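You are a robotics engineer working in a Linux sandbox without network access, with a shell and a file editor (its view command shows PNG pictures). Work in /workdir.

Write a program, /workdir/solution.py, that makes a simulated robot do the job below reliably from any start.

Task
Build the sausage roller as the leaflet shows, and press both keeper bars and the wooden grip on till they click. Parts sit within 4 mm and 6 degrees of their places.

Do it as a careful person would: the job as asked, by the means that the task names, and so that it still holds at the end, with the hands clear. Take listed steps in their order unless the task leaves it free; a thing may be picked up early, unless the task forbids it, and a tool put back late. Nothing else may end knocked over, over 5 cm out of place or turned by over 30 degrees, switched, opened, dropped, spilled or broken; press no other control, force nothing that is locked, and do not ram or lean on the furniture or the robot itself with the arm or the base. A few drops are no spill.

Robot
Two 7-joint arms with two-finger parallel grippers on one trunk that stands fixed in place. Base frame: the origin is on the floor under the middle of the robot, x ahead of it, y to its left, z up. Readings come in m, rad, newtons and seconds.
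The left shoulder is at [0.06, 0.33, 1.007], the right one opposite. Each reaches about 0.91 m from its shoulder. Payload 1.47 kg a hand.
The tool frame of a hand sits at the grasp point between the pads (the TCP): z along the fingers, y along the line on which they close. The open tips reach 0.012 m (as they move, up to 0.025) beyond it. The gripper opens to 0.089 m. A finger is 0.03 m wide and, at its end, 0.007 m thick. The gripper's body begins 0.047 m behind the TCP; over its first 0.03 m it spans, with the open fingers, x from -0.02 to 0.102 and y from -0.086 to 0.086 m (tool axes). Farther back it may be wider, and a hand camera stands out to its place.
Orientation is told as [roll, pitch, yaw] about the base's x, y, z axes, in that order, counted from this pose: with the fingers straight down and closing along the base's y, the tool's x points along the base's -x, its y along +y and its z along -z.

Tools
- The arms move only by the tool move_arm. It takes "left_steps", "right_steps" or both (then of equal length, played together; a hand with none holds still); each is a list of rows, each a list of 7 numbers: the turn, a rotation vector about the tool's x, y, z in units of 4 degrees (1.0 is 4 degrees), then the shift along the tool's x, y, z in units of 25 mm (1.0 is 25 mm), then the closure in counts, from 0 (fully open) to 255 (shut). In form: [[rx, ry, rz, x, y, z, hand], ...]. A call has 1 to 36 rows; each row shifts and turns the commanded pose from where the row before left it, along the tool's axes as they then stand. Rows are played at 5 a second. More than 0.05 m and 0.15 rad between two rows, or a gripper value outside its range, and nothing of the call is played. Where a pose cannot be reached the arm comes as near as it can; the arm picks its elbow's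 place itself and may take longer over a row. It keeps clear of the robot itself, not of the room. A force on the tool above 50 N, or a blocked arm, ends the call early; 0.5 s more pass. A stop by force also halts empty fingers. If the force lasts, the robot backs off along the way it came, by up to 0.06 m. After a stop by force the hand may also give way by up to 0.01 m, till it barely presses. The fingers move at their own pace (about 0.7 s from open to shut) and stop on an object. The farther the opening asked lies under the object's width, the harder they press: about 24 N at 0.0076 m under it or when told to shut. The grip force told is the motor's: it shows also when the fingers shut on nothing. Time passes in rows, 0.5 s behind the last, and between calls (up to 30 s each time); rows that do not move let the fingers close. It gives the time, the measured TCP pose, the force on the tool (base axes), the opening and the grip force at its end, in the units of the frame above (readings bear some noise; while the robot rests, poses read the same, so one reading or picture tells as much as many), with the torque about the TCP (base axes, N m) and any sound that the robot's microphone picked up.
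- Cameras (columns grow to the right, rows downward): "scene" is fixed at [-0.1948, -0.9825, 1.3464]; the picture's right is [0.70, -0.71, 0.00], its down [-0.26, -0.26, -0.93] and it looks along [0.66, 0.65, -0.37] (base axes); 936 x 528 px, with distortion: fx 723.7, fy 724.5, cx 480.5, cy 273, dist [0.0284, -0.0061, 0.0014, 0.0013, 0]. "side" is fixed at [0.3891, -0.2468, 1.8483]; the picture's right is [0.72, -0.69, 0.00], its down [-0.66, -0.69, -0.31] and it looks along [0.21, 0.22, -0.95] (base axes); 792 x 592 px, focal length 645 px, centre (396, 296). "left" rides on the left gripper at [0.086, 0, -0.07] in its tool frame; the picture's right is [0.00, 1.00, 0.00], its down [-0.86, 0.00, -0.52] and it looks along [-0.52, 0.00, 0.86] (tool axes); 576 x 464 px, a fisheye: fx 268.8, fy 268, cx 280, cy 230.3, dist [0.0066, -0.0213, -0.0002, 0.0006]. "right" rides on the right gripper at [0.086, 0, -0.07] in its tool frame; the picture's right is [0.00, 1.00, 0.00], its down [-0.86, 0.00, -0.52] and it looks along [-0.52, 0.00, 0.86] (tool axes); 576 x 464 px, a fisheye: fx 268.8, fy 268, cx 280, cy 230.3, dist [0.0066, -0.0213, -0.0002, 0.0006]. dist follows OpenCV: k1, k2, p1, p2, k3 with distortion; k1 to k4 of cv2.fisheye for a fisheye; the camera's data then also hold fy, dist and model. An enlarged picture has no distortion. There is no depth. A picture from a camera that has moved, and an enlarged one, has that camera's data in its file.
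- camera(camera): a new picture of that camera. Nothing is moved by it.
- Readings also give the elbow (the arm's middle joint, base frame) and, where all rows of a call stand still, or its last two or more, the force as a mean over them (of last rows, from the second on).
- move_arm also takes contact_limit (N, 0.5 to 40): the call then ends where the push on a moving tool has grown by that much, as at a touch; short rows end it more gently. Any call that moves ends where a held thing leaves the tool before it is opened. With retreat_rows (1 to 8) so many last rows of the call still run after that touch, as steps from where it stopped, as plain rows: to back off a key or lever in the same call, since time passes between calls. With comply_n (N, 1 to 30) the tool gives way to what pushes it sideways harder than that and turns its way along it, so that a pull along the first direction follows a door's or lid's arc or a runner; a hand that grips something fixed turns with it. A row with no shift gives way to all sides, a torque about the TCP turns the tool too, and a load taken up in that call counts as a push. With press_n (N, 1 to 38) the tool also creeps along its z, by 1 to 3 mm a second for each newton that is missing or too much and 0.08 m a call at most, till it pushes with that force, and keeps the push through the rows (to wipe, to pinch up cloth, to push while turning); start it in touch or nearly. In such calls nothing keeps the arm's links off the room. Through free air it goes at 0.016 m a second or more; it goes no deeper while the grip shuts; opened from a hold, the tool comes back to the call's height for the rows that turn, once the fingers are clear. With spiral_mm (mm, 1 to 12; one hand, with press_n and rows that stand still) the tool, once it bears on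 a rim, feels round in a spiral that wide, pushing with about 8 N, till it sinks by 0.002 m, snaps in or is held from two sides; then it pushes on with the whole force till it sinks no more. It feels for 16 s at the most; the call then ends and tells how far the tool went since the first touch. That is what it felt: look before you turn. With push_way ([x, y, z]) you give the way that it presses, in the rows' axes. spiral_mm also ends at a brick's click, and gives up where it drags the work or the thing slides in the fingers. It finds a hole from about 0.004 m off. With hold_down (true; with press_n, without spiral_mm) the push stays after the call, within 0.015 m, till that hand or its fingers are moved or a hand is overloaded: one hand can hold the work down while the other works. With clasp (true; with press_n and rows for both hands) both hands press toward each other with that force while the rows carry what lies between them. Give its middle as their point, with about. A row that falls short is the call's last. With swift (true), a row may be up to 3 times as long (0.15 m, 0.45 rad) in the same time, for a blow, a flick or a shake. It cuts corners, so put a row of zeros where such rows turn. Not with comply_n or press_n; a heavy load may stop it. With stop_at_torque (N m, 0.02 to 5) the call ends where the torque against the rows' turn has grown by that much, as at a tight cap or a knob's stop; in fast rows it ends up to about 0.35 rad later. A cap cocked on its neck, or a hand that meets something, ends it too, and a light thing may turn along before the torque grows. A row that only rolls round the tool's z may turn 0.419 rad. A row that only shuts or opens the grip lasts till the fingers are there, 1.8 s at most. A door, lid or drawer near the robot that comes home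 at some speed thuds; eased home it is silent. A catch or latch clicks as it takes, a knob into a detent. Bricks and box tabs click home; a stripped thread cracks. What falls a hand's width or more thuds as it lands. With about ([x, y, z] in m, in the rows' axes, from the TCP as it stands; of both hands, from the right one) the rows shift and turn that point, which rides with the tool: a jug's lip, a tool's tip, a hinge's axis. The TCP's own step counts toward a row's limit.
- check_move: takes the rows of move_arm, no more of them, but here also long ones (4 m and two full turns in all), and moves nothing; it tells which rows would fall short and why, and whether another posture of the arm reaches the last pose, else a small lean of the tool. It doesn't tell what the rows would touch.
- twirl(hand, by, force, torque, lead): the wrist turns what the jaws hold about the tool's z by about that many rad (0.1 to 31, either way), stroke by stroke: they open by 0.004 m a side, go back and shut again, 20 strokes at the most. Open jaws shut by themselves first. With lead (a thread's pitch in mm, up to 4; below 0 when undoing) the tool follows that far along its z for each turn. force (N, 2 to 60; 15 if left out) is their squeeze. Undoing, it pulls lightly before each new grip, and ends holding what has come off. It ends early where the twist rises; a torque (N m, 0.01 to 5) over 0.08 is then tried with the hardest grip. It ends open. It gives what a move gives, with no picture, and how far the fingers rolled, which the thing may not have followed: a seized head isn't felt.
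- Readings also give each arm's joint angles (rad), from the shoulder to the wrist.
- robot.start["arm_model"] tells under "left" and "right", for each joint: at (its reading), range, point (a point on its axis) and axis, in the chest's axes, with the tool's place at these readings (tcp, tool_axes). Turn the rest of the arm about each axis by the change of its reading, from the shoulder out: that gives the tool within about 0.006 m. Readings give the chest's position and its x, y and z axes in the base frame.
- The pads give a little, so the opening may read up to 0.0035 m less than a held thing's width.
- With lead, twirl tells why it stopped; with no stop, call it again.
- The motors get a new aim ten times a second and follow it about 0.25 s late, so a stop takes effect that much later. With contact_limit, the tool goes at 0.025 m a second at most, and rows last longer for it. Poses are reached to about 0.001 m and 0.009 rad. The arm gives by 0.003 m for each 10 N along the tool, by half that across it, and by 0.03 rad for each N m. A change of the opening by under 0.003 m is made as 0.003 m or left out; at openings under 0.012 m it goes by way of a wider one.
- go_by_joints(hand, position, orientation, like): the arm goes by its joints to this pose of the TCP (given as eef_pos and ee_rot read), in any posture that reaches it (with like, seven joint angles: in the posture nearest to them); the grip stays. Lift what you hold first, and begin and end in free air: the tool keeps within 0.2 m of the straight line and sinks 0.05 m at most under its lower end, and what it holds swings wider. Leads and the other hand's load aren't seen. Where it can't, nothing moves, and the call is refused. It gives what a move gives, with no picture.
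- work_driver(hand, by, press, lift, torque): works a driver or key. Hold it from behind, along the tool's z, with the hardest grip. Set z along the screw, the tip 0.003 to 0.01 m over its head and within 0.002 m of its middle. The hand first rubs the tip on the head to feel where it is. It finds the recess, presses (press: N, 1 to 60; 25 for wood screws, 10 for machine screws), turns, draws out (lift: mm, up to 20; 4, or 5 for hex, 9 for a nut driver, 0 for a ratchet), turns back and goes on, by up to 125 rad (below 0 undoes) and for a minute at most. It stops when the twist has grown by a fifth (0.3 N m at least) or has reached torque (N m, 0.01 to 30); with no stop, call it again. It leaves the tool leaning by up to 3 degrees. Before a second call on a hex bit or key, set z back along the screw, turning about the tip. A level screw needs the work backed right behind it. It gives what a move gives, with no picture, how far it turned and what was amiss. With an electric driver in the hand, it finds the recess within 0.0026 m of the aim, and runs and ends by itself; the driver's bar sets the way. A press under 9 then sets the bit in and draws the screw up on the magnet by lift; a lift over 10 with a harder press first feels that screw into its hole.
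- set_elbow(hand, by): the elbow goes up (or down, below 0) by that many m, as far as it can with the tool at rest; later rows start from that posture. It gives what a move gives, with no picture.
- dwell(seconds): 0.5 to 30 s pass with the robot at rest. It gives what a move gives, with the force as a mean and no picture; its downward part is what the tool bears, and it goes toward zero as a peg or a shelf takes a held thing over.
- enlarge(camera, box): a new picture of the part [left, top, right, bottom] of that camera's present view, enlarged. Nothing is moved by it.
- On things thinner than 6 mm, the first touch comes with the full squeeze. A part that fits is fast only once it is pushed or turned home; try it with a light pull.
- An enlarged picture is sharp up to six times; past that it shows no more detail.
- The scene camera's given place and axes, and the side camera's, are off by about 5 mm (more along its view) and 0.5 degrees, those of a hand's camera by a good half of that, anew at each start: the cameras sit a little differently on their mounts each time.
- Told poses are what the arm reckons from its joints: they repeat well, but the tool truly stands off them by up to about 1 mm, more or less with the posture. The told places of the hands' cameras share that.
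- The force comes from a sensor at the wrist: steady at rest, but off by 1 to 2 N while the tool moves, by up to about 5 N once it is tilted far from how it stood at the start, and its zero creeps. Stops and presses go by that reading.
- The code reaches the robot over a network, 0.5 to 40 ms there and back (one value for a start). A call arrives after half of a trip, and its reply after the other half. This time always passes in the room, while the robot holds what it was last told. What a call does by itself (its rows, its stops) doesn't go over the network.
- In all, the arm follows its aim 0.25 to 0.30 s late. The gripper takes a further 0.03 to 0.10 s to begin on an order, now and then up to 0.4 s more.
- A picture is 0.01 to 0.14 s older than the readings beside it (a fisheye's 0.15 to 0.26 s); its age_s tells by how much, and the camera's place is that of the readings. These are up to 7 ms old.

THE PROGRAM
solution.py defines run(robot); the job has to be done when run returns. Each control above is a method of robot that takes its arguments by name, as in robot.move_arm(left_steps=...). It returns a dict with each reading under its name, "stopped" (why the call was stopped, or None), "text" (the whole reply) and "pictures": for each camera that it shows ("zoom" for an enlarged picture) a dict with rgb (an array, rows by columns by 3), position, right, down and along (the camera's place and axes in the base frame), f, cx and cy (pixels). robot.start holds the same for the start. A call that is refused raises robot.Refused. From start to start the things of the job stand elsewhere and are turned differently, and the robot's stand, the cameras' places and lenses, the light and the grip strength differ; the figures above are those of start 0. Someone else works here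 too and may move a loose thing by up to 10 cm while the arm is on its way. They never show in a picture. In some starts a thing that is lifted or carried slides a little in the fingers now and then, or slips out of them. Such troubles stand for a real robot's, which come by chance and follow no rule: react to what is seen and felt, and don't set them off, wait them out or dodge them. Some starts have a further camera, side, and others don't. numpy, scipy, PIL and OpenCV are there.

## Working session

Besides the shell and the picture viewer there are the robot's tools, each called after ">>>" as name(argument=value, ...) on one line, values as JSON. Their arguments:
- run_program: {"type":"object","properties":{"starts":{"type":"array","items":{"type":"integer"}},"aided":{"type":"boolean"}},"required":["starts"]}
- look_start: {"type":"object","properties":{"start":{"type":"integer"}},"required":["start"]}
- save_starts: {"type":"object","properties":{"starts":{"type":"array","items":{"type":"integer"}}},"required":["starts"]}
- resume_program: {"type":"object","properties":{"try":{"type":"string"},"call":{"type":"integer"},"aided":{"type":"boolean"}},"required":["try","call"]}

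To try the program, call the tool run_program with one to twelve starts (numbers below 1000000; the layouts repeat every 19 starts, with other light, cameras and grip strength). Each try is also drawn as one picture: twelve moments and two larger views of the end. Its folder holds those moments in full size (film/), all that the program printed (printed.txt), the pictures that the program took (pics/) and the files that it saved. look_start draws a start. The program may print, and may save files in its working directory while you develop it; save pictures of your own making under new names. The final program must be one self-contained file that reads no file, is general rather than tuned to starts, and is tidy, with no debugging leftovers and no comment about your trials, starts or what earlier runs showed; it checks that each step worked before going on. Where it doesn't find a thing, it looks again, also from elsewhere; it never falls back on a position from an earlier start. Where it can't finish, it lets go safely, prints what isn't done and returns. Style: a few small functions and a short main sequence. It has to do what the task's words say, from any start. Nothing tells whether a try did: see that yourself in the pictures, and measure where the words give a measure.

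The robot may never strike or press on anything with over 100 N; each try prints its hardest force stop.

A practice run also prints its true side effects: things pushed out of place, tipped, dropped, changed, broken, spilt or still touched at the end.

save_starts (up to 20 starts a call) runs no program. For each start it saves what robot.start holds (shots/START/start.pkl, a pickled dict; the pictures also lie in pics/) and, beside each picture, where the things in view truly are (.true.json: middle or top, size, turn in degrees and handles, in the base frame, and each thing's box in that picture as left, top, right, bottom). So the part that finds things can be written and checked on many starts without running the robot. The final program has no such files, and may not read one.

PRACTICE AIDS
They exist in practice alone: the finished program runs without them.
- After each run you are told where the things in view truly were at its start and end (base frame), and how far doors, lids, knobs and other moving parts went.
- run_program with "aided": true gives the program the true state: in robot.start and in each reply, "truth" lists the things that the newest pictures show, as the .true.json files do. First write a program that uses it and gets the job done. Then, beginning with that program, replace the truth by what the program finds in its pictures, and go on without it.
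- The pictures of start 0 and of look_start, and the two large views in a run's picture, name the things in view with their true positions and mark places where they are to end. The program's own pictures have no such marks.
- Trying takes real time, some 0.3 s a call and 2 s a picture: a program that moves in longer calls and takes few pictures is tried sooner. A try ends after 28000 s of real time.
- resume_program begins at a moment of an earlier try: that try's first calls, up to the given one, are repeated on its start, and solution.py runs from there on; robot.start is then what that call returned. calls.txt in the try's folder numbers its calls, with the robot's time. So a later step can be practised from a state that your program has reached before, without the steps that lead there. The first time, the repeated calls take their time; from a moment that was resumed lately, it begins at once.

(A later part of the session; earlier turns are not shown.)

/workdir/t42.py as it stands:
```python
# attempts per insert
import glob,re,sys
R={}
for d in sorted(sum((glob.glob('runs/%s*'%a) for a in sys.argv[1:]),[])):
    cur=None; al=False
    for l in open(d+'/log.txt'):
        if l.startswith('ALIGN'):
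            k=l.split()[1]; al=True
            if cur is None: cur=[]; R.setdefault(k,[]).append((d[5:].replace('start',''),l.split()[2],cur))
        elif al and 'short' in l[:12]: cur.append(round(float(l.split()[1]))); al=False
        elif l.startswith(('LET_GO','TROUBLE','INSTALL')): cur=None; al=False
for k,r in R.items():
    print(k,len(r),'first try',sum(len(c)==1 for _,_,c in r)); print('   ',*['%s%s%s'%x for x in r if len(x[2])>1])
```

>>> run_program(starts=[57,60,61,62,63,64,65,66,69,70,71,74], aided=true)

```text
start 57: the program ran to its end; ended at 622 s after 389 calls; force stops 0; side effects: none; picture: runs/028_start57/film.png
truly, at the start (base frame, m): sausage roller frame middle [0.663, 0.014, 0.767], turned -101.0 degrees; notched side rail middle [0.64, 0.432, 0.764], turned 0.0 degrees; notched side rail middle [0.64, 0.387, 0.764], turned 0.0 degrees; steel roller middle [0.559, -0.356, 0.755], turned -82.0 degrees; steel roller middle [0.611, -0.349, 0.755], turned -82.0 degrees; steel roller middle [0.662, -0.341, 0.755], turned -82.0 degrees; steel roller middle [0.714, -0.334, 0.755], turned -82.0 degrees; steel roller middle [0.852, -0.415, 0.751], turned 78.0 degrees; black keeper bar middle [0.64, 0.342, 0.751], turned -90.0 degrees; black keeper bar middle [0.641, 0.297, 0.751], turned -90.0 degrees; wooden roller grip middle [0.618, 0.235, 0.758], turned 168.0 degrees; roller rail tray middle [0.64, 0.339, 0.751], turned -90.0 degrees; roller tray middle [0.662, -0.341, 0.747], turned -82.0 degrees
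truly, at the end (base frame, m): sausage roller frame middle [0.663, 0.014, 0.767], turned -101.0 degrees; notched side rail middle [0.653, -0.041, 0.765], turned -11.0 degrees; notched side rail middle [0.683, 0.12, 0.765], turned -11.0 degrees; steel roller middle [0.746, 0.025, 0.776], turned 80.0 degrees; steel roller middle [0.708, 0.033, 0.776], turned 80.0 degrees; steel roller middle [0.668, 0.04, 0.776], turned 80.0 degrees; steel roller middle [0.628, 0.048, 0.776], turned 80.0 degrees; steel roller middle [0.589, 0.055, 0.776], turned 79.0 degrees; black keeper bar middle [0.653, -0.041, 0.792], turned -101.0 degrees; black keeper bar middle [0.683, 0.12, 0.792], turned -100.0 degrees; wooden roller grip middle [0.644, -0.088, 0.779], turned 23.0 degrees; roller rail tray middle [0.64, 0.339, 0.751], turned -90.0 degrees; roller tray middle [0.66, -0.342, 0.747], turned -82.0 degrees
The sausage roller is built.
calls 389 cpu 168

start 60: the program ran to its end; ended at 603 s after 393 calls; force stops 0; side effects: none; picture: runs/028_start60/film.png
truly, at the start (base frame, m): sausage roller frame middle [0.66, -0.001, 0.767], turned 4.0 degrees; notched side rail middle [0.663, 0.425, 0.764], turned 4.0 degrees; notched side rail middle [0.666, 0.38, 0.764], turned 4.0 degrees; steel roller middle [0.558, -0.327, 0.755], turned -94.0 degrees; steel roller middle [0.61, -0.331, 0.755], turned -94.0 degrees; steel roller middle [0.662, -0.335, 0.755], turned -94.0 degrees; steel roller middle [0.714, -0.339, 0.755], turned -94.0 degrees; steel roller middle [0.765, -0.342, 0.755], turned -94.0 degrees; black keeper bar middle [0.669, 0.335, 0.751], turned -86.0 degrees; black keeper bar middle [0.672, 0.29, 0.751], turned -86.0 degrees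; wooden roller grip middle [0.577, 0.229, 0.758], turned 27.0 degrees; roller tray middle [0.662, -0.335, 0.747], turned -94.0 degrees
truly, at the end (base frame, m): sausage roller frame middle [0.66, -0.001, 0.767], turned 4.0 degrees; notched side rail middle [0.716, 0.003, 0.765], turned -86.0 degrees; notched side rail middle [0.552, -0.009, 0.765], turned -86.0 degrees; steel roller middle [0.629, 0.077, 0.776], turned -176.0 degrees; steel roller middle [0.632, 0.037, 0.776], turned -176.0 degrees; steel roller middle [0.635, -0.003, 0.776], turned -176.0 degrees; steel roller middle [0.638, -0.043, 0.776], turned 5.0 degrees; steel roller middle [0.64, -0.082, 0.776], turned -176.0 degrees; black keeper bar middle [0.716, 0.003, 0.792], turned -176.0 degrees; black keeper bar middle [0.552, -0.009, 0.792], turned -176.0 degrees; wooden roller grip middle [0.764, 0.007, 0.779], turned 81.0 degrees; roller tray middle [0.661, -0.335, 0.747], turned -94.0 degrees; roller rail tray middle [0.67, 0.33, 0.751], turned -86.0 degrees
The sausage roller is built.
calls 393 cpu 159

start 61: the program ran to its end; ended at 3047 s after 1022 calls; force stops 0; side effects: none; picture: runs/028_start61/film.png
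truly, at the start (base frame, m): sausage roller frame middle [0.665, -0.051, 0.767], turned -94.0 degrees; notched side rail middle [0.668, 0.383, 0.764], turned -1.0 degrees; notched side rail middle [0.668, 0.338, 0.764], turned -1.0 degrees; steel roller middle [0.558, -0.352, 0.755], turned -84.0 degrees; steel roller middle [0.61, -0.346, 0.755], turned -84.0 degrees; steel roller middle [0.662, -0.34, 0.755], turned -84.0 degrees; steel roller middle [0.713, -0.334, 0.755], turned -84.0 degrees; steel roller middle [0.765, -0.328, 0.755], turned -84.0 degrees; black keeper bar middle [0.667, 0.293, 0.751], turned -91.0 degrees; black keeper bar middle [0.667, 0.248, 0.751], turned -91.0 degrees; wooden roller grip middle [0.703, 0.195, 0.758], turned 138.0 degrees; roller rail tray middle [0.667, 0.29, 0.751], turned -91.0 degrees; roller tray middle [0.662, -0.34, 0.747], turned -84.0 degrees
truly, at the end (base frame, m): sausage roller frame middle [0.665, -0.051, 0.767], turned -94.0 degrees; notched side rail middle [0.662, -0.108, 0.765], turned -4.0 degrees; notched side rail middle [0.651, 0.096, 0.742], turned -6.0 degrees; steel roller middle [0.558, -0.352, 0.755], turned -84.0 degrees; steel roller middle [0.61, -0.346, 0.755], turned -84.0 degrees; steel roller middle [0.662, -0.34, 0.755], turned -84.0 degrees; steel roller middle [0.713, -0.334, 0.755], turned -84.0 degrees; steel roller middle [0.765, -0.328, 0.755], turned -84.0 degrees; black keeper bar middle [0.686, 0.308, 0.751], turned -90.0 degrees; black keeper bar middle [0.686, 0.263, 0.751], turned -90.0 degrees; wooden roller grip middle [0.72, 0.207, 0.757], turned -143.0 degrees; roller tray middle [0.662, -0.34, 0.747], turned -84.0 degrees; roller rail tray middle [0.687, 0.304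, 0.751], turned -90.0 degrees
Looking again: the left arm did not arrive (stopped in row 12 (left hand): the held thing left the tool; the commanded pose is now the measured one)
Looking again: the left arm did not arrive (stopped in row 5 (left hand): the held thing left the tool; the commanded pose is now the measured one)
Looking again: a part did not come up (stopped in row 4 (left hand): the held thing left the tool; the commanded pose is now the measured one)
Looking again: the grasp missed a rail
Looking again: a rail is not where it was seen
Looking again: a rail is not where it was seen
Looking again: the grasp missed a rail
Looking again: the grasp missed a rail
Looking again: a rail is not where it was seen
Not fitted: rail, roller, roller, roller, roller, roller, bar, bar, grip.
calls 1022 cpu 2288

start 62: the program ran to its end; ended at 734 s after 430 calls; force stops 0; side effects: none; picture: runs/028_start62/film.png
truly, at the start (base frame, m): sausage roller frame middle [0.714, 0.001, 0.767], turned 84.0 degrees; notched side rail middle [0.701, 0.389, 0.764], turned 4.0 degrees; notched side rail middle [0.704, 0.344, 0.764], turned 4.0 degrees; steel roller middle [0.607, -0.276, 0.755], turned -92.0 degrees; steel roller middle [0.659, -0.277, 0.755], turned -92.0 degrees; steel roller middle [0.711, -0.279, 0.755], turned -92.0 degrees; steel roller middle [0.763, -0.281, 0.755], turned -92.0 degrees; steel roller middle [0.815, -0.283, 0.755], turned -92.0 degrees; black keeper bar middle [0.707, 0.299, 0.751], turned -86.0 degrees; black keeper bar middle [0.71, 0.254, 0.751], turned -86.0 degrees; wooden roller grip middle [0.605, 0.206, 0.758], turned 33.0 degrees
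truly, at the end (base frame, m): sausage roller frame middle [0.714, 0.001, 0.767], turned 84.0 degrees; notched side rail middle [0.702, -0.106, 0.765], turned -6.0 degrees; notched side rail middle [0.72, 0.057, 0.765], turned -6.0 degrees; steel roller middle [0.791, -0.033, 0.776], turned -96.0 degrees; steel roller middle [0.751, -0.029, 0.776], turned -96.0 degrees; steel roller middle [0.711, -0.025, 0.776], turned -96.0 degrees; steel roller middle [0.672, -0.019, 0.776], turned -96.0 degrees; steel roller middle [0.632, -0.015, 0.776], turned -96.0 degrees; black keeper bar middle [0.702, -0.106, 0.792], turned -96.0 degrees; black keeper bar middle [0.72, 0.057, 0.792], turned -96.0 degrees; wooden roller grip middle [0.725, 0.105, 0.779], turned -13.0 degrees; roller rail tray middle [0.707, 0.294, 0.751], turned -86.0 degrees; roller tray middle [0.711, -0.279, 0.747], turned -92.0 degrees; camp grill knob middle [0.72, 0.361, 0.603], turned -90.0 degrees; camp grill knob middle [0.72, 0.425, 0.603], turned -90.0 degrees; burner tube middle [0.723, -0.32, 0.597], turned -90.0 degrees
Looking again: a grip did not stay in its seat
The sausage roller is built.
calls 430 cpu 246

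start 63: the program ran to its end; ended at 566 s after 372 calls; force stops 0; side effects: none; picture: runs/028_start63/film.png
truly, at the start (base frame, m): sausage roller frame middle [0.681, 0.031, 0.767], turned -88.0 degrees; notched side rail middle [0.655, 0.493, 0.764], turned 2.0 degrees; notched side rail middle [0.656, 0.448, 0.764], turned 2.0 degrees; steel roller middle [0.56, -0.252, 0.755], turned -96.0 degrees; steel roller middle [0.612, -0.258, 0.755], turned -96.0 degrees; steel roller middle [0.663, -0.264, 0.755], turned -96.0 degrees; steel roller middle [0.715, -0.269, 0.755], turned -96.0 degrees; steel roller middle [0.767, -0.275, 0.755], turned -96.0 degrees; black keeper bar middle [0.658, 0.403, 0.751], turned -88.0 degrees; black keeper bar middle [0.659, 0.358, 0.751], turned -88.0 degrees; wooden roller grip middle [0.755, 0.196, 0.754], turned 176.0 degrees; roller tray middle [0.664, -0.264, 0.747], turned -96.0 degrees
truly, at the end (base frame, m): sausage roller frame middle [0.681, 0.032, 0.767], turned -88.0 degrees; notched side rail middle [0.683, -0.024, 0.765], turned 2.0 degrees; notched side rail middle [0.677, 0.139, 0.765], turned 2.0 degrees; steel roller middle [0.76, 0.06, 0.776], turned -88.0 degrees; steel roller middle [0.721, 0.058, 0.776], turned -88.0 degrees; steel roller middle [0.68, 0.057, 0.776], turned -88.0 degrees; steel roller middle [0.64, 0.056, 0.776], turned -88.0 degrees; steel roller middle [0.601, 0.054, 0.776], turned -88.0 degrees; black keeper bar middle [0.683, -0.025, 0.792], turned -88.0 degrees; black keeper bar middle [0.677, 0.139, 0.792], turned -88.0 degrees; wooden roller grip middle [0.685, -0.073, 0.779], turned 35.0 degrees; roller rail tray middle [0.658, 0.4,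 0.751], turned -88.0 degrees; roller tray middle [0.663, -0.264, 0.747], turned -96.0 degrees
The sausage roller is built.
calls 372 cpu 149

start 64: the program ran to its end; ended at 728 s after 436 calls; force stops 0; side effects: none; picture: runs/028_start64/film.png
truly, at the start (base frame, m): sausage roller frame middle [0.636, 0.041, 0.767], turned 3.0 degrees; notched side rail middle [0.663, 0.443, 0.764], turned 4.0 degrees; notched side rail middle [0.666, 0.398, 0.764], turned 4.0 degrees; steel roller middle [0.569, -0.264, 0.755], turned -88.0 degrees; steel roller middle [0.621, -0.262, 0.755], turned -88.0 degrees; steel roller middle [0.673, -0.261, 0.755], turned -88.0 degrees; steel roller middle [0.725, -0.259, 0.755], turned -88.0 degrees; steel roller middle [0.777, -0.258, 0.755], turned -88.0 degrees; black keeper bar middle [0.669, 0.353, 0.751], turned -86.0 degrees; black keeper bar middle [0.672, 0.308, 0.751], turned -86.0 degrees; wooden roller grip middle [0.714, 0.26, 0.758], turned -126.0 degrees
truly, at the end (base frame, m): sausage roller frame middle [0.636, 0.041, 0.767], turned 3.0 degrees; notched side rail middle [0.693, 0.043, 0.765], turned -87.0 degrees; notched side rail middle [0.529, 0.036, 0.765], turned -87.0 degrees; steel roller middle [0.615, -0.04, 0.776], turned -178.0 degrees; steel roller middle [0.608, 0.12, 0.776], turned -178.0 degrees; steel roller middle [0.609, 0.08, 0.776], turned -178.0 degrees; steel roller middle [0.611, 0.04, 0.776], turned -178.0 degrees; steel roller middle [0.614, 0.0, 0.776], turned -178.0 degrees; black keeper bar middle [0.693, 0.043, 0.792], turned -177.0 degrees; black keeper bar middle [0.529, 0.036, 0.792], turned -177.0 degrees; wooden roller grip middle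 [0.741, 0.046, 0.779], turned 88.0 degrees; roller rail tray middle [0.669, 0.348, 0.751], turned -86.0 degrees; roller tray middle [0.673, -0.261, 0.747], turned -89.0 degrees
Looking again: a roller is not where it was seen
The sausage roller is built.
calls 436 cpu 658

start 65: the program ran to its end; ended at 746 s after 421 calls; force stops 0; side effects: none; picture: runs/028_start65/film.png
truly, at the start (base frame, m): sausage roller frame middle [0.654, -0.016, 0.767], turned 89.0 degrees; notched side rail middle [0.68, 0.403, 0.764], turned 0.0 degrees; notched side rail middle [0.68, 0.358, 0.764], turned 0.0 degrees; steel roller middle [0.568, -0.315, 0.755], turned -89.0 degrees; steel roller middle [0.62, -0.313, 0.755], turned -89.0 degrees; steel roller middle [0.672, -0.312, 0.755], turned -89.0 degrees; steel roller middle [0.724, -0.311, 0.755], turned -89.0 degrees; steel roller middle [0.776, -0.31, 0.755], turned -89.0 degrees; black keeper bar middle [0.68, 0.313, 0.751], turned -90.0 degrees; black keeper bar middle [0.68, 0.268, 0.751], turned -90.0 degrees; wooden roller grip middle [0.519, 0.184, 0.753], turned 172.0 degrees; roller tray middle [0.673, -0.312, 0.747], turned -89.0 degrees
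truly, at the end (base frame, m): sausage roller frame middle [0.654, -0.016, 0.767], turned 89.0 degrees; notched side rail middle [0.652, -0.123, 0.765], turned -1.0 degrees; notched side rail middle [0.655, 0.04, 0.765], turned -1.0 degrees; steel roller middle [0.734, -0.043, 0.776], turned -91.0 degrees; steel roller middle [0.694, -0.042, 0.776], turned 89.0 degrees; steel roller middle [0.654, -0.041, 0.776], turned -91.0 degrees; steel roller middle [0.614, -0.04, 0.776], turned -91.0 degrees; steel roller middle [0.574, -0.04, 0.776], turned -91.0 degrees; black keeper bar middle [0.652, -0.123, 0.792], turned -91.0 degrees; black keeper bar middle [0.655, 0.041, 0.792], turned -91.0 degrees; wooden roller grip middle [0.656, 0.089, 0.779], turned 84.0 degrees; roller tray middle [0.676, -0.312, 0.747], turned -89.0 degrees; roller rail tray middle [0.68, 0.309, 0.751], turned -90.0 degrees; camp grill knob middle [0.67, 0.361, 0.603], turned -90.0 degrees; camp grill knob middle [0.67, 0.425, 0.603], turned -90.0 degrees; small grease cup middle [0.67, 0.238, 0.607], turned -90.0 degrees
Looking again: a grip cannot be handed over
The sausage roller is built.
calls 421 cpu 248

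start 66: the program ran to its end; ended at 669 s after 399 calls; force stops 0; side effects: none; picture: runs/028_start66/film.png
truly, at the start (base frame, m): sausage roller frame middle [0.669, -0.015, 0.767], turned -87.0 degrees; notched side rail middle [0.664, 0.4, 0.764], turned 2.0 degrees; notched side rail middle [0.666, 0.355, 0.764], turned 2.0 degrees; steel roller middle [0.572, -0.323, 0.755], turned -88.0 degrees; steel roller middle [0.624, -0.321, 0.755], turned -88.0 degrees; steel roller middle [0.676, -0.32, 0.755], turned -88.0 degrees; steel roller middle [0.728, -0.318, 0.755], turned -88.0 degrees; steel roller middle [0.778, -0.289, 0.756], turned 91.0 degrees; black keeper bar middle [0.668, 0.31, 0.751], turned -88.0 degrees; black keeper bar middle [0.67, 0.265, 0.751], turned -88.0 degrees; wooden roller grip middle [0.724, 0.204, 0.758], turned -174.0 degrees; roller rail tray middle [0.668, 0.307, 0.751], turned -88.0 degrees
truly, at the end (base frame, m): sausage roller frame middle [0.669, -0.015, 0.767], turned -87.0 degrees; notched side rail middle [0.672, -0.072, 0.765], turned 3.0 degrees; notched side rail middle [0.664, 0.092, 0.765], turned 3.0 degrees; steel roller middle [0.707, 0.013, 0.776], turned 93.0 degrees; steel roller middle [0.668, 0.01, 0.776], turned 93.0 degrees; steel roller middle [0.628, 0.009, 0.776], turned -87.0 degrees; steel roller middle [0.588, 0.007, 0.776], turned -87.0 degrees; steel roller middle [0.748, 0.014, 0.776], turned 93.0 degrees; black keeper bar middle [0.672, -0.071, 0.792], turned -87.0 degrees; black keeper bar middle [0.664, 0.092, 0.792], turned -87.0 degrees; wooden roller grip middle [0.674, -0.119, 0.779], turned 17.0 degrees; roller rail tray middle [0.668, 0.305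, 0.751], turned -88.0 degrees; roller tray middle [0.677, -0.32, 0.747], turned -88.0 degrees
The sausage roller is built.
calls 399 cpu 182

start 69: the program ran to its end; ended at 653 s after 392 calls; force stops 0; side effects: none; picture: runs/028_start69/film.png
truly, at the start (base frame, m): sausage roller frame middle [0.7, -0.058, 0.767], turned -85.0 degrees; notched side rail middle [0.719, 0.359, 0.764], turned -2.0 degrees; notched side rail middle [0.717, 0.314, 0.764], turned -2.0 degrees; steel roller middle [0.613, -0.392, 0.755], turned -86.0 degrees; steel roller middle [0.665, -0.389, 0.755], turned -86.0 degrees; steel roller middle [0.717, -0.385, 0.755], turned -86.0 degrees; steel roller middle [0.769, -0.382, 0.755], turned -86.0 degrees; steel roller middle [0.821, -0.379, 0.755], turned -86.0 degrees; black keeper bar middle [0.716, 0.269, 0.751], turned -92.0 degrees; black keeper bar middle [0.714, 0.224, 0.751], turned -92.0 degrees; wooden roller grip middle [0.749, 0.177, 0.757], turned 69.0 degrees; roller tray middle [0.717, -0.385, 0.747], turned -86.0 degrees
truly, at the end (base frame, m): sausage roller frame middle [0.7, -0.058, 0.767], turned -85.0 degrees; notched side rail middle [0.69, 0.049, 0.765], turned 5.0 degrees; notched side rail middle [0.705, -0.114, 0.765], turned 5.0 degrees; steel roller middle [0.778, -0.025, 0.776], turned 95.0 degrees; steel roller middle [0.738, -0.029, 0.776], turned 95.0 degrees; steel roller middle [0.698, -0.032, 0.776], turned 95.0 degrees; steel roller middle [0.658, -0.035, 0.776], turned 95.0 degrees; steel roller middle [0.619, -0.039, 0.776], turned 95.0 degrees; black keeper bar middle [0.691, 0.049, 0.792], turned -85.0 degrees; black keeper bar middle [0.705,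 -0.114, 0.792], turned -85.0 degrees; wooden roller grip middle [0.709, -0.162, 0.779], turned -76.0 degrees; roller tray middle [0.712, -0.386, 0.747], turned -86.0 degrees; roller rail tray middle [0.716, 0.266, 0.751], turned -92.0 degrees
Looking again: the left arm did not arrive (stopped in row 4 (left hand): the held thing left the tool; the commanded pose is now the measured one)
The sausage roller is built.
calls 392 cpu 181

start 70: the program ran to its end; ended at 617 s after 395 calls; force stops 0; side effects: none; picture: runs/028_start70/film.png
truly, at the start (base frame, m): sausage roller frame middle [0.7, -0.009, 0.767], turned 84.0 degrees; notched side rail middle [0.722, 0.398, 0.764], turned -6.0 degrees; notched side rail middle [0.717, 0.354, 0.764], turned -6.0 degrees; steel roller middle [0.621, -0.315, 0.755], turned -90.0 degrees; steel roller middle [0.673, -0.315, 0.755], turned -90.0 degrees; steel roller middle [0.725, -0.315, 0.755], turned -90.0 degrees; steel roller middle [0.777, -0.315, 0.755], turned -90.0 degrees; steel roller middle [0.829, -0.315, 0.755], turned -90.0 degrees; black keeper bar middle [0.713, 0.309, 0.751], turned -96.0 degrees; black keeper bar middle [0.708, 0.264, 0.751], turned -96.0 degrees; wooden roller grip middle [0.664, 0.228, 0.758], turned -21.0 degrees
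truly, at the end (base frame, m): sausage roller frame middle [0.7, -0.009, 0.767], turned 84.0 degrees; notched side rail middle [0.706, 0.048, 0.765], turned -6.0 degrees; notched side rail middle [0.688, -0.115, 0.765], turned -6.0 degrees; steel roller middle [0.777, -0.042, 0.776], turned -96.0 degrees; steel roller middle [0.737, -0.038, 0.776], turned -96.0 degrees; steel roller middle [0.697, -0.033, 0.776], turned -96.0 degrees; steel roller middle [0.658, -0.029, 0.776], turned -96.0 degrees; steel roller middle [0.618, -0.025, 0.776], turned -96.0 degrees; black keeper bar middle [0.688, -0.115, 0.792], turned -96.0 degrees; black keeper bar middle [0.706, 0.048, 0.792], turned -96.0 degrees; wooden roller grip middle [0.712, 0.095, 0.779], turned 57.0 degrees; roller rail tray middle [0.712, 0.306, 0.751], turned -96.0 degrees; roller tray middle [0.725, -0.315, 0.747], turned -90.0 degrees
The sausage roller is built.
calls 395 cpu 167

start 71: the program ran to its end; ended at 706 s after 464 calls; force stops 0; side effects: none; picture: runs/028_start71/film.png
truly, at the start (base frame, m): sausage roller frame middle [0.704, 0.061, 0.767], turned 93.0 degrees; notched side rail middle [0.691, 0.443, 0.764], turned 0.0 degrees; notched side rail middle [0.691, 0.398, 0.764], turned 0.0 degrees; steel roller middle [0.604, -0.208, 0.755], turned -89.0 degrees; steel roller middle [0.656, -0.207, 0.755], turned -89.0 degrees; steel roller middle [0.708, -0.206, 0.755], turned -89.0 degrees; steel roller middle [0.76, -0.205, 0.755], turned -89.0 degrees; steel roller middle [0.812, -0.205, 0.755], turned -89.0 degrees; black keeper bar middle [0.69, 0.353, 0.751], turned -90.0 degrees; black keeper bar middle [0.69, 0.308, 0.751], turned -90.0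 degrees; wooden roller grip middle [0.652, 0.259, 0.758], turned -21.0 degrees
truly, at the end (base frame, m): sausage roller frame middle [0.704, 0.061, 0.767], turned 93.0 degrees; notched side rail middle [0.701, 0.117, 0.765], turned 2.0 degrees; notched side rail middle [0.709, -0.046, 0.765], turned 3.0 degrees; steel roller middle [0.785, 0.039, 0.776], turned -87.0 degrees; steel roller middle [0.745, 0.038, 0.776], turned -87.0 degrees; steel roller middle [0.706, 0.036, 0.776], turned -87.0 degrees; steel roller middle [0.666, 0.034, 0.776], turned -87.0 degrees; steel roller middle [0.626, 0.032, 0.776], turned -87.0 degrees; black keeper bar middle [0.702, 0.117, 0.792], turned -87.0 degrees; black keeper bar middle [0.709, -0.047, 0.792], turned -87.0 degrees; wooden roller grip middle [0.7, 0.165, 0.779], turned -134.0 degrees; roller rail tray middle [0.689, 0.349, 0.751], turned -90.0 degrees; roller tray middle [0.713, -0.207, 0.747], turned -89.0 degrees; small grease cup middle [0.72, 0.288, 0.607], turned -90.0 degrees; camp grill knob middle [0.72, 0.411, 0.603], turned -90.0 degrees; burner tube middle [0.723, -0.27, 0.597], turned -90.0 degrees
Looking again: a grip does not go into its seat
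The sausage roller is built.
calls 464 cpu 197

start 74: the program ran to its end; ended at 622 s after 375 calls; force stops 0; side effects: none; picture: runs/028_start74/film.png
truly, at the start (base frame, m): sausage roller frame middle [0.67, -0.047, 0.767], turned -94.0 degrees; notched side rail middle [0.661, 0.334, 0.764], turned -4.0 degrees; notched side rail middle [0.658, 0.289, 0.764], turned -4.0 degrees; steel roller middle [0.564, -0.365, 0.755], turned -89.0 degrees; steel roller middle [0.616, -0.364, 0.755], turned -89.0 degrees; steel roller middle [0.668, -0.362, 0.755], turned -89.0 degrees; steel roller middle [0.72, -0.361, 0.755], turned -89.0 degrees; steel roller middle [0.772, -0.36, 0.755], turned -89.0 degrees; black keeper bar middle [0.655, 0.245, 0.751], turned -94.0 degrees; black keeper bar middle [0.652, 0.2, 0.751], turned -94.0 degrees; wooden roller grip middle [0.605, 0.136, 0.758], turned 5.0 degrees; roller rail tray middle [0.655, 0.242, 0.751], turned -94.0 degrees
truly, at the end (base frame, m): sausage roller frame middle [0.67, -0.047, 0.767], turned -94.0 degrees; notched side rail middle [0.677, 0.06, 0.765], turned -4.0 degrees; notched side rail middle [0.666, -0.103, 0.765], turned -4.0 degrees; steel roller middle [0.751, -0.026, 0.776], turned 86.0 degrees; steel roller middle [0.712, -0.023, 0.776], turned 86.0 degrees; steel roller middle [0.671, -0.021, 0.776], turned 86.0 degrees; steel roller middle [0.632, -0.018, 0.776], turned 86.0 degrees; steel roller middle [0.591, -0.015, 0.776], turned -94.0 degrees; black keeper bar middle [0.677, 0.061, 0.792], turned -94.0 degrees; black keeper bar middle [0.666, -0.103, 0.792], turned -94.0 degrees; wooden roller grip middle [0.663, -0.151, 0.779], turned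 25.0 degrees; roller tray middle [0.665, -0.362, 0.747], turned -89.0 degrees; roller rail tray middle [0.655, 0.241, 0.751], turned -94.0 degrees
The sausage roller is built.
calls 375 cpu 181
```

```bash
cd /workdir && export OMP_NUM_THREADS=1
python t42.py 028; python sm.py 028_start61 | cut -c1-150
```

```text
rail 23 first try 23
   
roller 55 first try 55
   
bar 22 first try 22
   
grip 13 first try 12
    028_71#352[26, 27, 26, 26, 26, 26]
  #39 LOOSE 0 10 rail(665,336,762|2,0,179)0.85P
   PICK rail(665,336,762|2,0,179) #46 T(668,338,764|y-1 t0)
#55 the left arm did not arrive (stopped in row 12 (left hand): the held thing left the tool; the commande
  #108 LOOSE 0 10 rail(661,79,745|81,0,-6)0.70P
   SHIFT rail(661,79,745|81,0,-6) #108
   SLIDE rail(661,79,745|81,0,-6) #108
   DRAG rail(661,79,745|81,0,-6) #108
  #152 LOOSE 0 10 rail(667,104,742|101,0,-3)0.70P
   PICK rail(666,382,763|0,0,-0) #152 T(668,383,764|y0 t0)
#161 the left arm did not arrive (stopped in row 5 (left hand): the held thing left the tool; the commanded
  #206 LOOSE 0 10 rail(667,104,741|100,0,-3)0.70P rail(667,361,755|122,0,-0)0.68P
   SHIFT rail(667,361,755|122,0,-0) #206
   PICK rail(667,361,755|122,0,-0) #206 T(669,362,756|y0 t121)
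   SET_DOWN #213
#216 a part did not come up (stopped in row 4 (left hand): the held thing left the tool; the commanded pose
  #260 LOOSE 0 10 rail(667,360,755|122,0,-0)0.65P
   SHIFT rail(667,360,755|122,0,-0) #260
   PICK rail(667,360,755|122,0,-0) #260 T(669,361,756|y0 t121)
#267 the grasp missed a rail
  #308 LOOSE 0 10 rail(667,104,742|100,0,-3)0.71P rail(667,360,755|122,0,-0)0.67P
   SHIFT rail(667,360,755|122,0,-0) #308
   PICK rail(667,360,755|122,0,-0) #308 T(669,361,756|y0 t121)
   SET_DOWN #316
   PICK rail(600,475,742|90,0,45) #322 T(606,474,750|y44 t86)
   HAND_OVER #329
   PICK rail(640,200,850|45,0,0) #335 T(643,201,852|y0 t52)
   SHIFT rail(667,104,742|100,0,-3) #365
   SLIDE rail(667,104,742|100,0,-3) #365
   DRAG rail(667,104,742|100,0,-3) #365
  #410 LOOSE 0 9 rail(639,134,746|106,0,-2)0.70P
   SHIFT rail(639,134,746|106,0,-2) #410
   SLIDE rail(639,134,746|106,0,-2) #410
   DRAG rail(639,134,746|106,0,-2) #410
  #433 LOOSE 0 9
   SHIFT rail(641,122,741|90,0,-2) #439
   SLIDE rail(641,122,741|90,0,-2) #439
   DRAG rail(641,122,741|90,0,-2) #439
  #483 LOOSE 0 9 roller(607,-345,752|-13,0,96)0.79P rail(641,97,742|99,0,-5)0.73P
   SHIFT rail(641,97,742|99,0,-5) #483
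   SLIDE rail(641,97,742|99,0,-5) #483
   DRAG rail(641,97,742|99,0,-5) #483
  #538 LOOSE 0 9 rail(666,249,767|48,2,177)0.72P
#539 a rail is not where it was seen
  #621 LOOSE 0 9
   SHIFT rail(644,121,741|90,0,-1) #621
   SLIDE rail(644,121,741|90,0,-1) #621
   DRAG rail(644,121,741|90,0,-1) #621
  #667 LOOSE 0 9 rail(646,96,743|99,0,-6)0.66P
   SHIFT rail(646,96,743|99,0,-6) #667
   SLIDE rail(646,96,743|99,0,-6) #667
   DRAG rail(646,96,743|99,0,-6) #667
  #690 LOOSE 0 9
   SHIFT rail(620,129,741|90,0,-6) #696
   SLIDE rail(620,129,741|90,0,-6) #696
   DRAG rail(620,129,741|90,0,-6) #696
  #749 LOOSE 0 9 rail(670,246,771|49,-1,-179)0.74P
   PICK rail(670,246,771|49,-1,-179) #749 T(651,96,742|y-6 t90)
#750 a rail cannot be grasped
   PICK rail(663,245,784|77,0,-1) #753 T(651,96,742|y-6 t90)
#754 a rail is not where it was seen
  #830 LOOSE 0 9 rail(486,138,760|154,10,-94)0.80P
   SHIFT rail(486,138,760|154,10,-94) #830
   SLIDE rail(486,138,760|154,10,-94) #830
   DRAG rail(486,138,760|154,10,-94) #830
  #888 LOOSE 0 9 rail(659,-120,775|87,-1,177)0.78P
   PICK rail(659,-120,775|87,-1,177) #890 T(662,-107,765|y-4 t0)
#897 the grasp missed a rail
  #949 LOOSE 0 9 rail(659,-119,774|87,-1,177)0.73P
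   PICK rail(659,-119,774|87,-1,177) #951 T(662,-108,765|y-4 t0)
#958 the grasp missed a rail
  #1010 LOOSE 0 9 rail(658,-120,774|78,0,175)0.62P
   PICK rail(658,-120,774|78,0,175) #1012 T(662,-108,765|y-4 t0)
#1013 a rail is not where it was seen
```

```bash
cd /workdir && export OMP_NUM_THREADS=1; grep -n 'locate.* rail\|detect.* rail ' runs/028_start61/log.txt | awk -F: '$1>470' | cut -c1-150 | head -24; ls runs/028_start61/v4[0-9][0-9].pkl | xargs -n1 basename | tr '\n' ' '
```

```text
479:    locate [337, 338, 339] rail (639.8,199.3,849.0|45.7,0.3,0.3) from (640.9,200.4,850.6|45.6,-0.1,0.2) 0.80 
537:    detect 378 rail tray (666,289,740|180)0.75
539:    detect 379 rail tray 
550:    detect 383 rail [0] (640,135,742|-3)0.60 (697,280,746|179)0.56 (753,567,742|-0)0.55 (637,280,746|180)0.52 (506,315,742|90)0.50 (640,230,746|17
551:    locate [384] rail (639.4,134.5,741.7|89.9,0.1,-2.8) from (640.5,135.3,742.0|90.0,-0.0,-2.8) 0.61 
552:    locate [385] rail (681.3,281.4,778.7|100.7,-9.1,178.0) from (697.5,280.0,746.0|90.0,-0.0,179.4) 0.28 P
553:    locate [386] rail (738.4,528.6,812.5|118.6,19.6,11.6) from (753.3,566.7,742.0|90.0,0.0,-0.0) 0.46 P
554:    locate [387] rail (659.6,282.2,783.1|99.2,-1.3,179.3) from (636.7,280.4,746.0|90.0,0.0,179.6) 0.25 P
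555:    locate [388] rail (508.2,308.9,754.8|105.9,-3.8,88.5) from (505.7,315.3,741.9|90.0,-0.0,89.5) 0.13 P
566:    detect 395 rail [0] (854,-149,742|-90)0.50 (731,-330,746|-85)0.49 (773,-327,758|96)0.48 (677,-337,746|-85)0.48 (506,-348,754|-90)0.48 (544,-35
567:    locate [396] rail (829.1,-140.2,779.9|121.6,-6.0,-93.7) from (854.1,-148.6,741.9|90.0,-0.0,-90.2) 0.34 P
568:    locate [397] rail (730.8,-331.7,746.5|90.1,0.1,-84.7) from (730.7,-330.4,746.1|90.0,0.0,-84.6) 0.40 
569:    locate [398] rail (761.6,-338.9,778.2|59.9,-19.4,107.5) from (772.5,-326.7,758.0|50.0,0.0,96.5) 0.40 P
570:    locate [399] rail (677.4,-337.9,746.5|89.9,-0.1,-84.7) from (677.3,-336.8,746.1|90.0,0.0,-84.6) 0.39 
571:    locate [400] rail (510.8,-357.3,753.6|49.9,0.1,96.5) from (506.3,-348.5,754.0|50.0,-0.0,-89.9) 0.30 
580:    detect 407 rail [0] (640,137,742|-2)0.66 (661,-108,760|176)0.54 (676,228,758|179)0.53 (680,206,758|180)0.50 (674,-82,754|-4)0.47 (637,164,758|
581:    locate [408] rail (639.3,134.0,746.6|106.5,0.8,-2.1) from (640.3,136.7,742.0|90.0,-0.0,-2.4) 0.73 P
603:    detect 421 rail tray (666,289,740|-0)0.72
605:    detect 422 rail tray 
616:    detect 426 rail [0] (641,123,742|-3)0.62 (754,566,742|-0)0.58 (691,280,746|179)0.56 (637,280,746|180)0.54 (506,318,742|89)0.49 (648,217,746|18
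617:    locate [427] rail (641.2,122.4,741.6|90.1,-0.1,-2.4) from (641.4,123.2,741.9|90.0,-0.0,-2.6) 0.69 
653:    detect 450 rail tray (666,289,740|-0)0.74
655:    detect 451 rail tray 
666:    detect 455 rail [0] (753,566,742|-0)0.56 (691,279,746|179)0.55 (636,280,746|180)0.52 (506,318,742|89)0.50 (641,566,742|0)0.49 (644,230,746|179
v400.pkl v401.pkl v402.pkl v403.pkl v404.pkl v405.pkl v407.pkl v408.pkl v421.pkl v422.pkl v424.pkl v426.pkl v427.pkl v428.pkl v429.pkl v430.pkl v431.pkl v432.pkl v434.pkl v435.pkl v436.pkl v437.pkl v438.pkl v439.pkl v450.pkl v451.pkl v453.pkl v455.pkl v456.pkl v457.pkl v458.pkl v459.pkl v460.pkl v461.pkl v462.pkl v463.pkl v464.pkl v465.pkl v466.pkl v468.pkl v469.pkl v470.pkl v471.pkl v472.pkl v473.pkl v474.pkl v475.pkl v476.pkl v477.pkl v478.pkl v480.pkl v481.pkl v494.pkl v495.pkl v497.pkl v499.pkl 
```

```bash
cd /workdir; ls; wc -l src/*.py; cat build.sh
```

```text
__pycache__
arm.py
build.sh
dev_drop.py
dev_flip.py
dev_grip.py
dev_press.py
dev_probe.py
devtail.py
dv.py
ed.py
eng.py
g_frame.py
g_parts.py
geo.py
ls.py
mont.py
p.py
pics
raw.py
runs
shots
sm.py
solution.py
src
src_013
src_019
src_020
src_021
src_024
start0
t1.py
t10.py
t11.py
t12.py
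t13.py
t14.py
t15.py
t16.py
t17.py
t18.py
t19.py
t2.py
t20.py
t21.py
t22.py
t23.py
t24.py
t25.py
t26.py
t27.py
t28.py
t29.py
t3.py
t30.py
t31.py
t32.py
t33.py
t34.py
t35.py
t36.py
t37.py
t38.py
t39.py
t4.py
t40.py
t41.py
t42.py
t43.py
t44.py
t45.py
t46.py
t47.py
t48.py
t49.py
t5.py
t50.py
t51.py
t52.py
t53.py
t54.py
t55.py
t56.py
t57.py
t58.py
t59.py
t6.py
t7.py
t8.py
t9.py
tmp
tr.sh
tt.py
vw.py
x1.py
x2.py
xlib.py
  328 src/a_geo.py
  274 src/b_see.py
  167 src/c_arm.py
  137 src/d_plan.py
  190 src/e_find.py
  407 src/f_job.py
 1503 total
#!/bin/bash
cd /workdir; cat src/*.py > solution.py
[ "$1" = final ] || cat devtail.py $2 >> solution.py
python -m py_compile solution.py && wc -l solution.py
```

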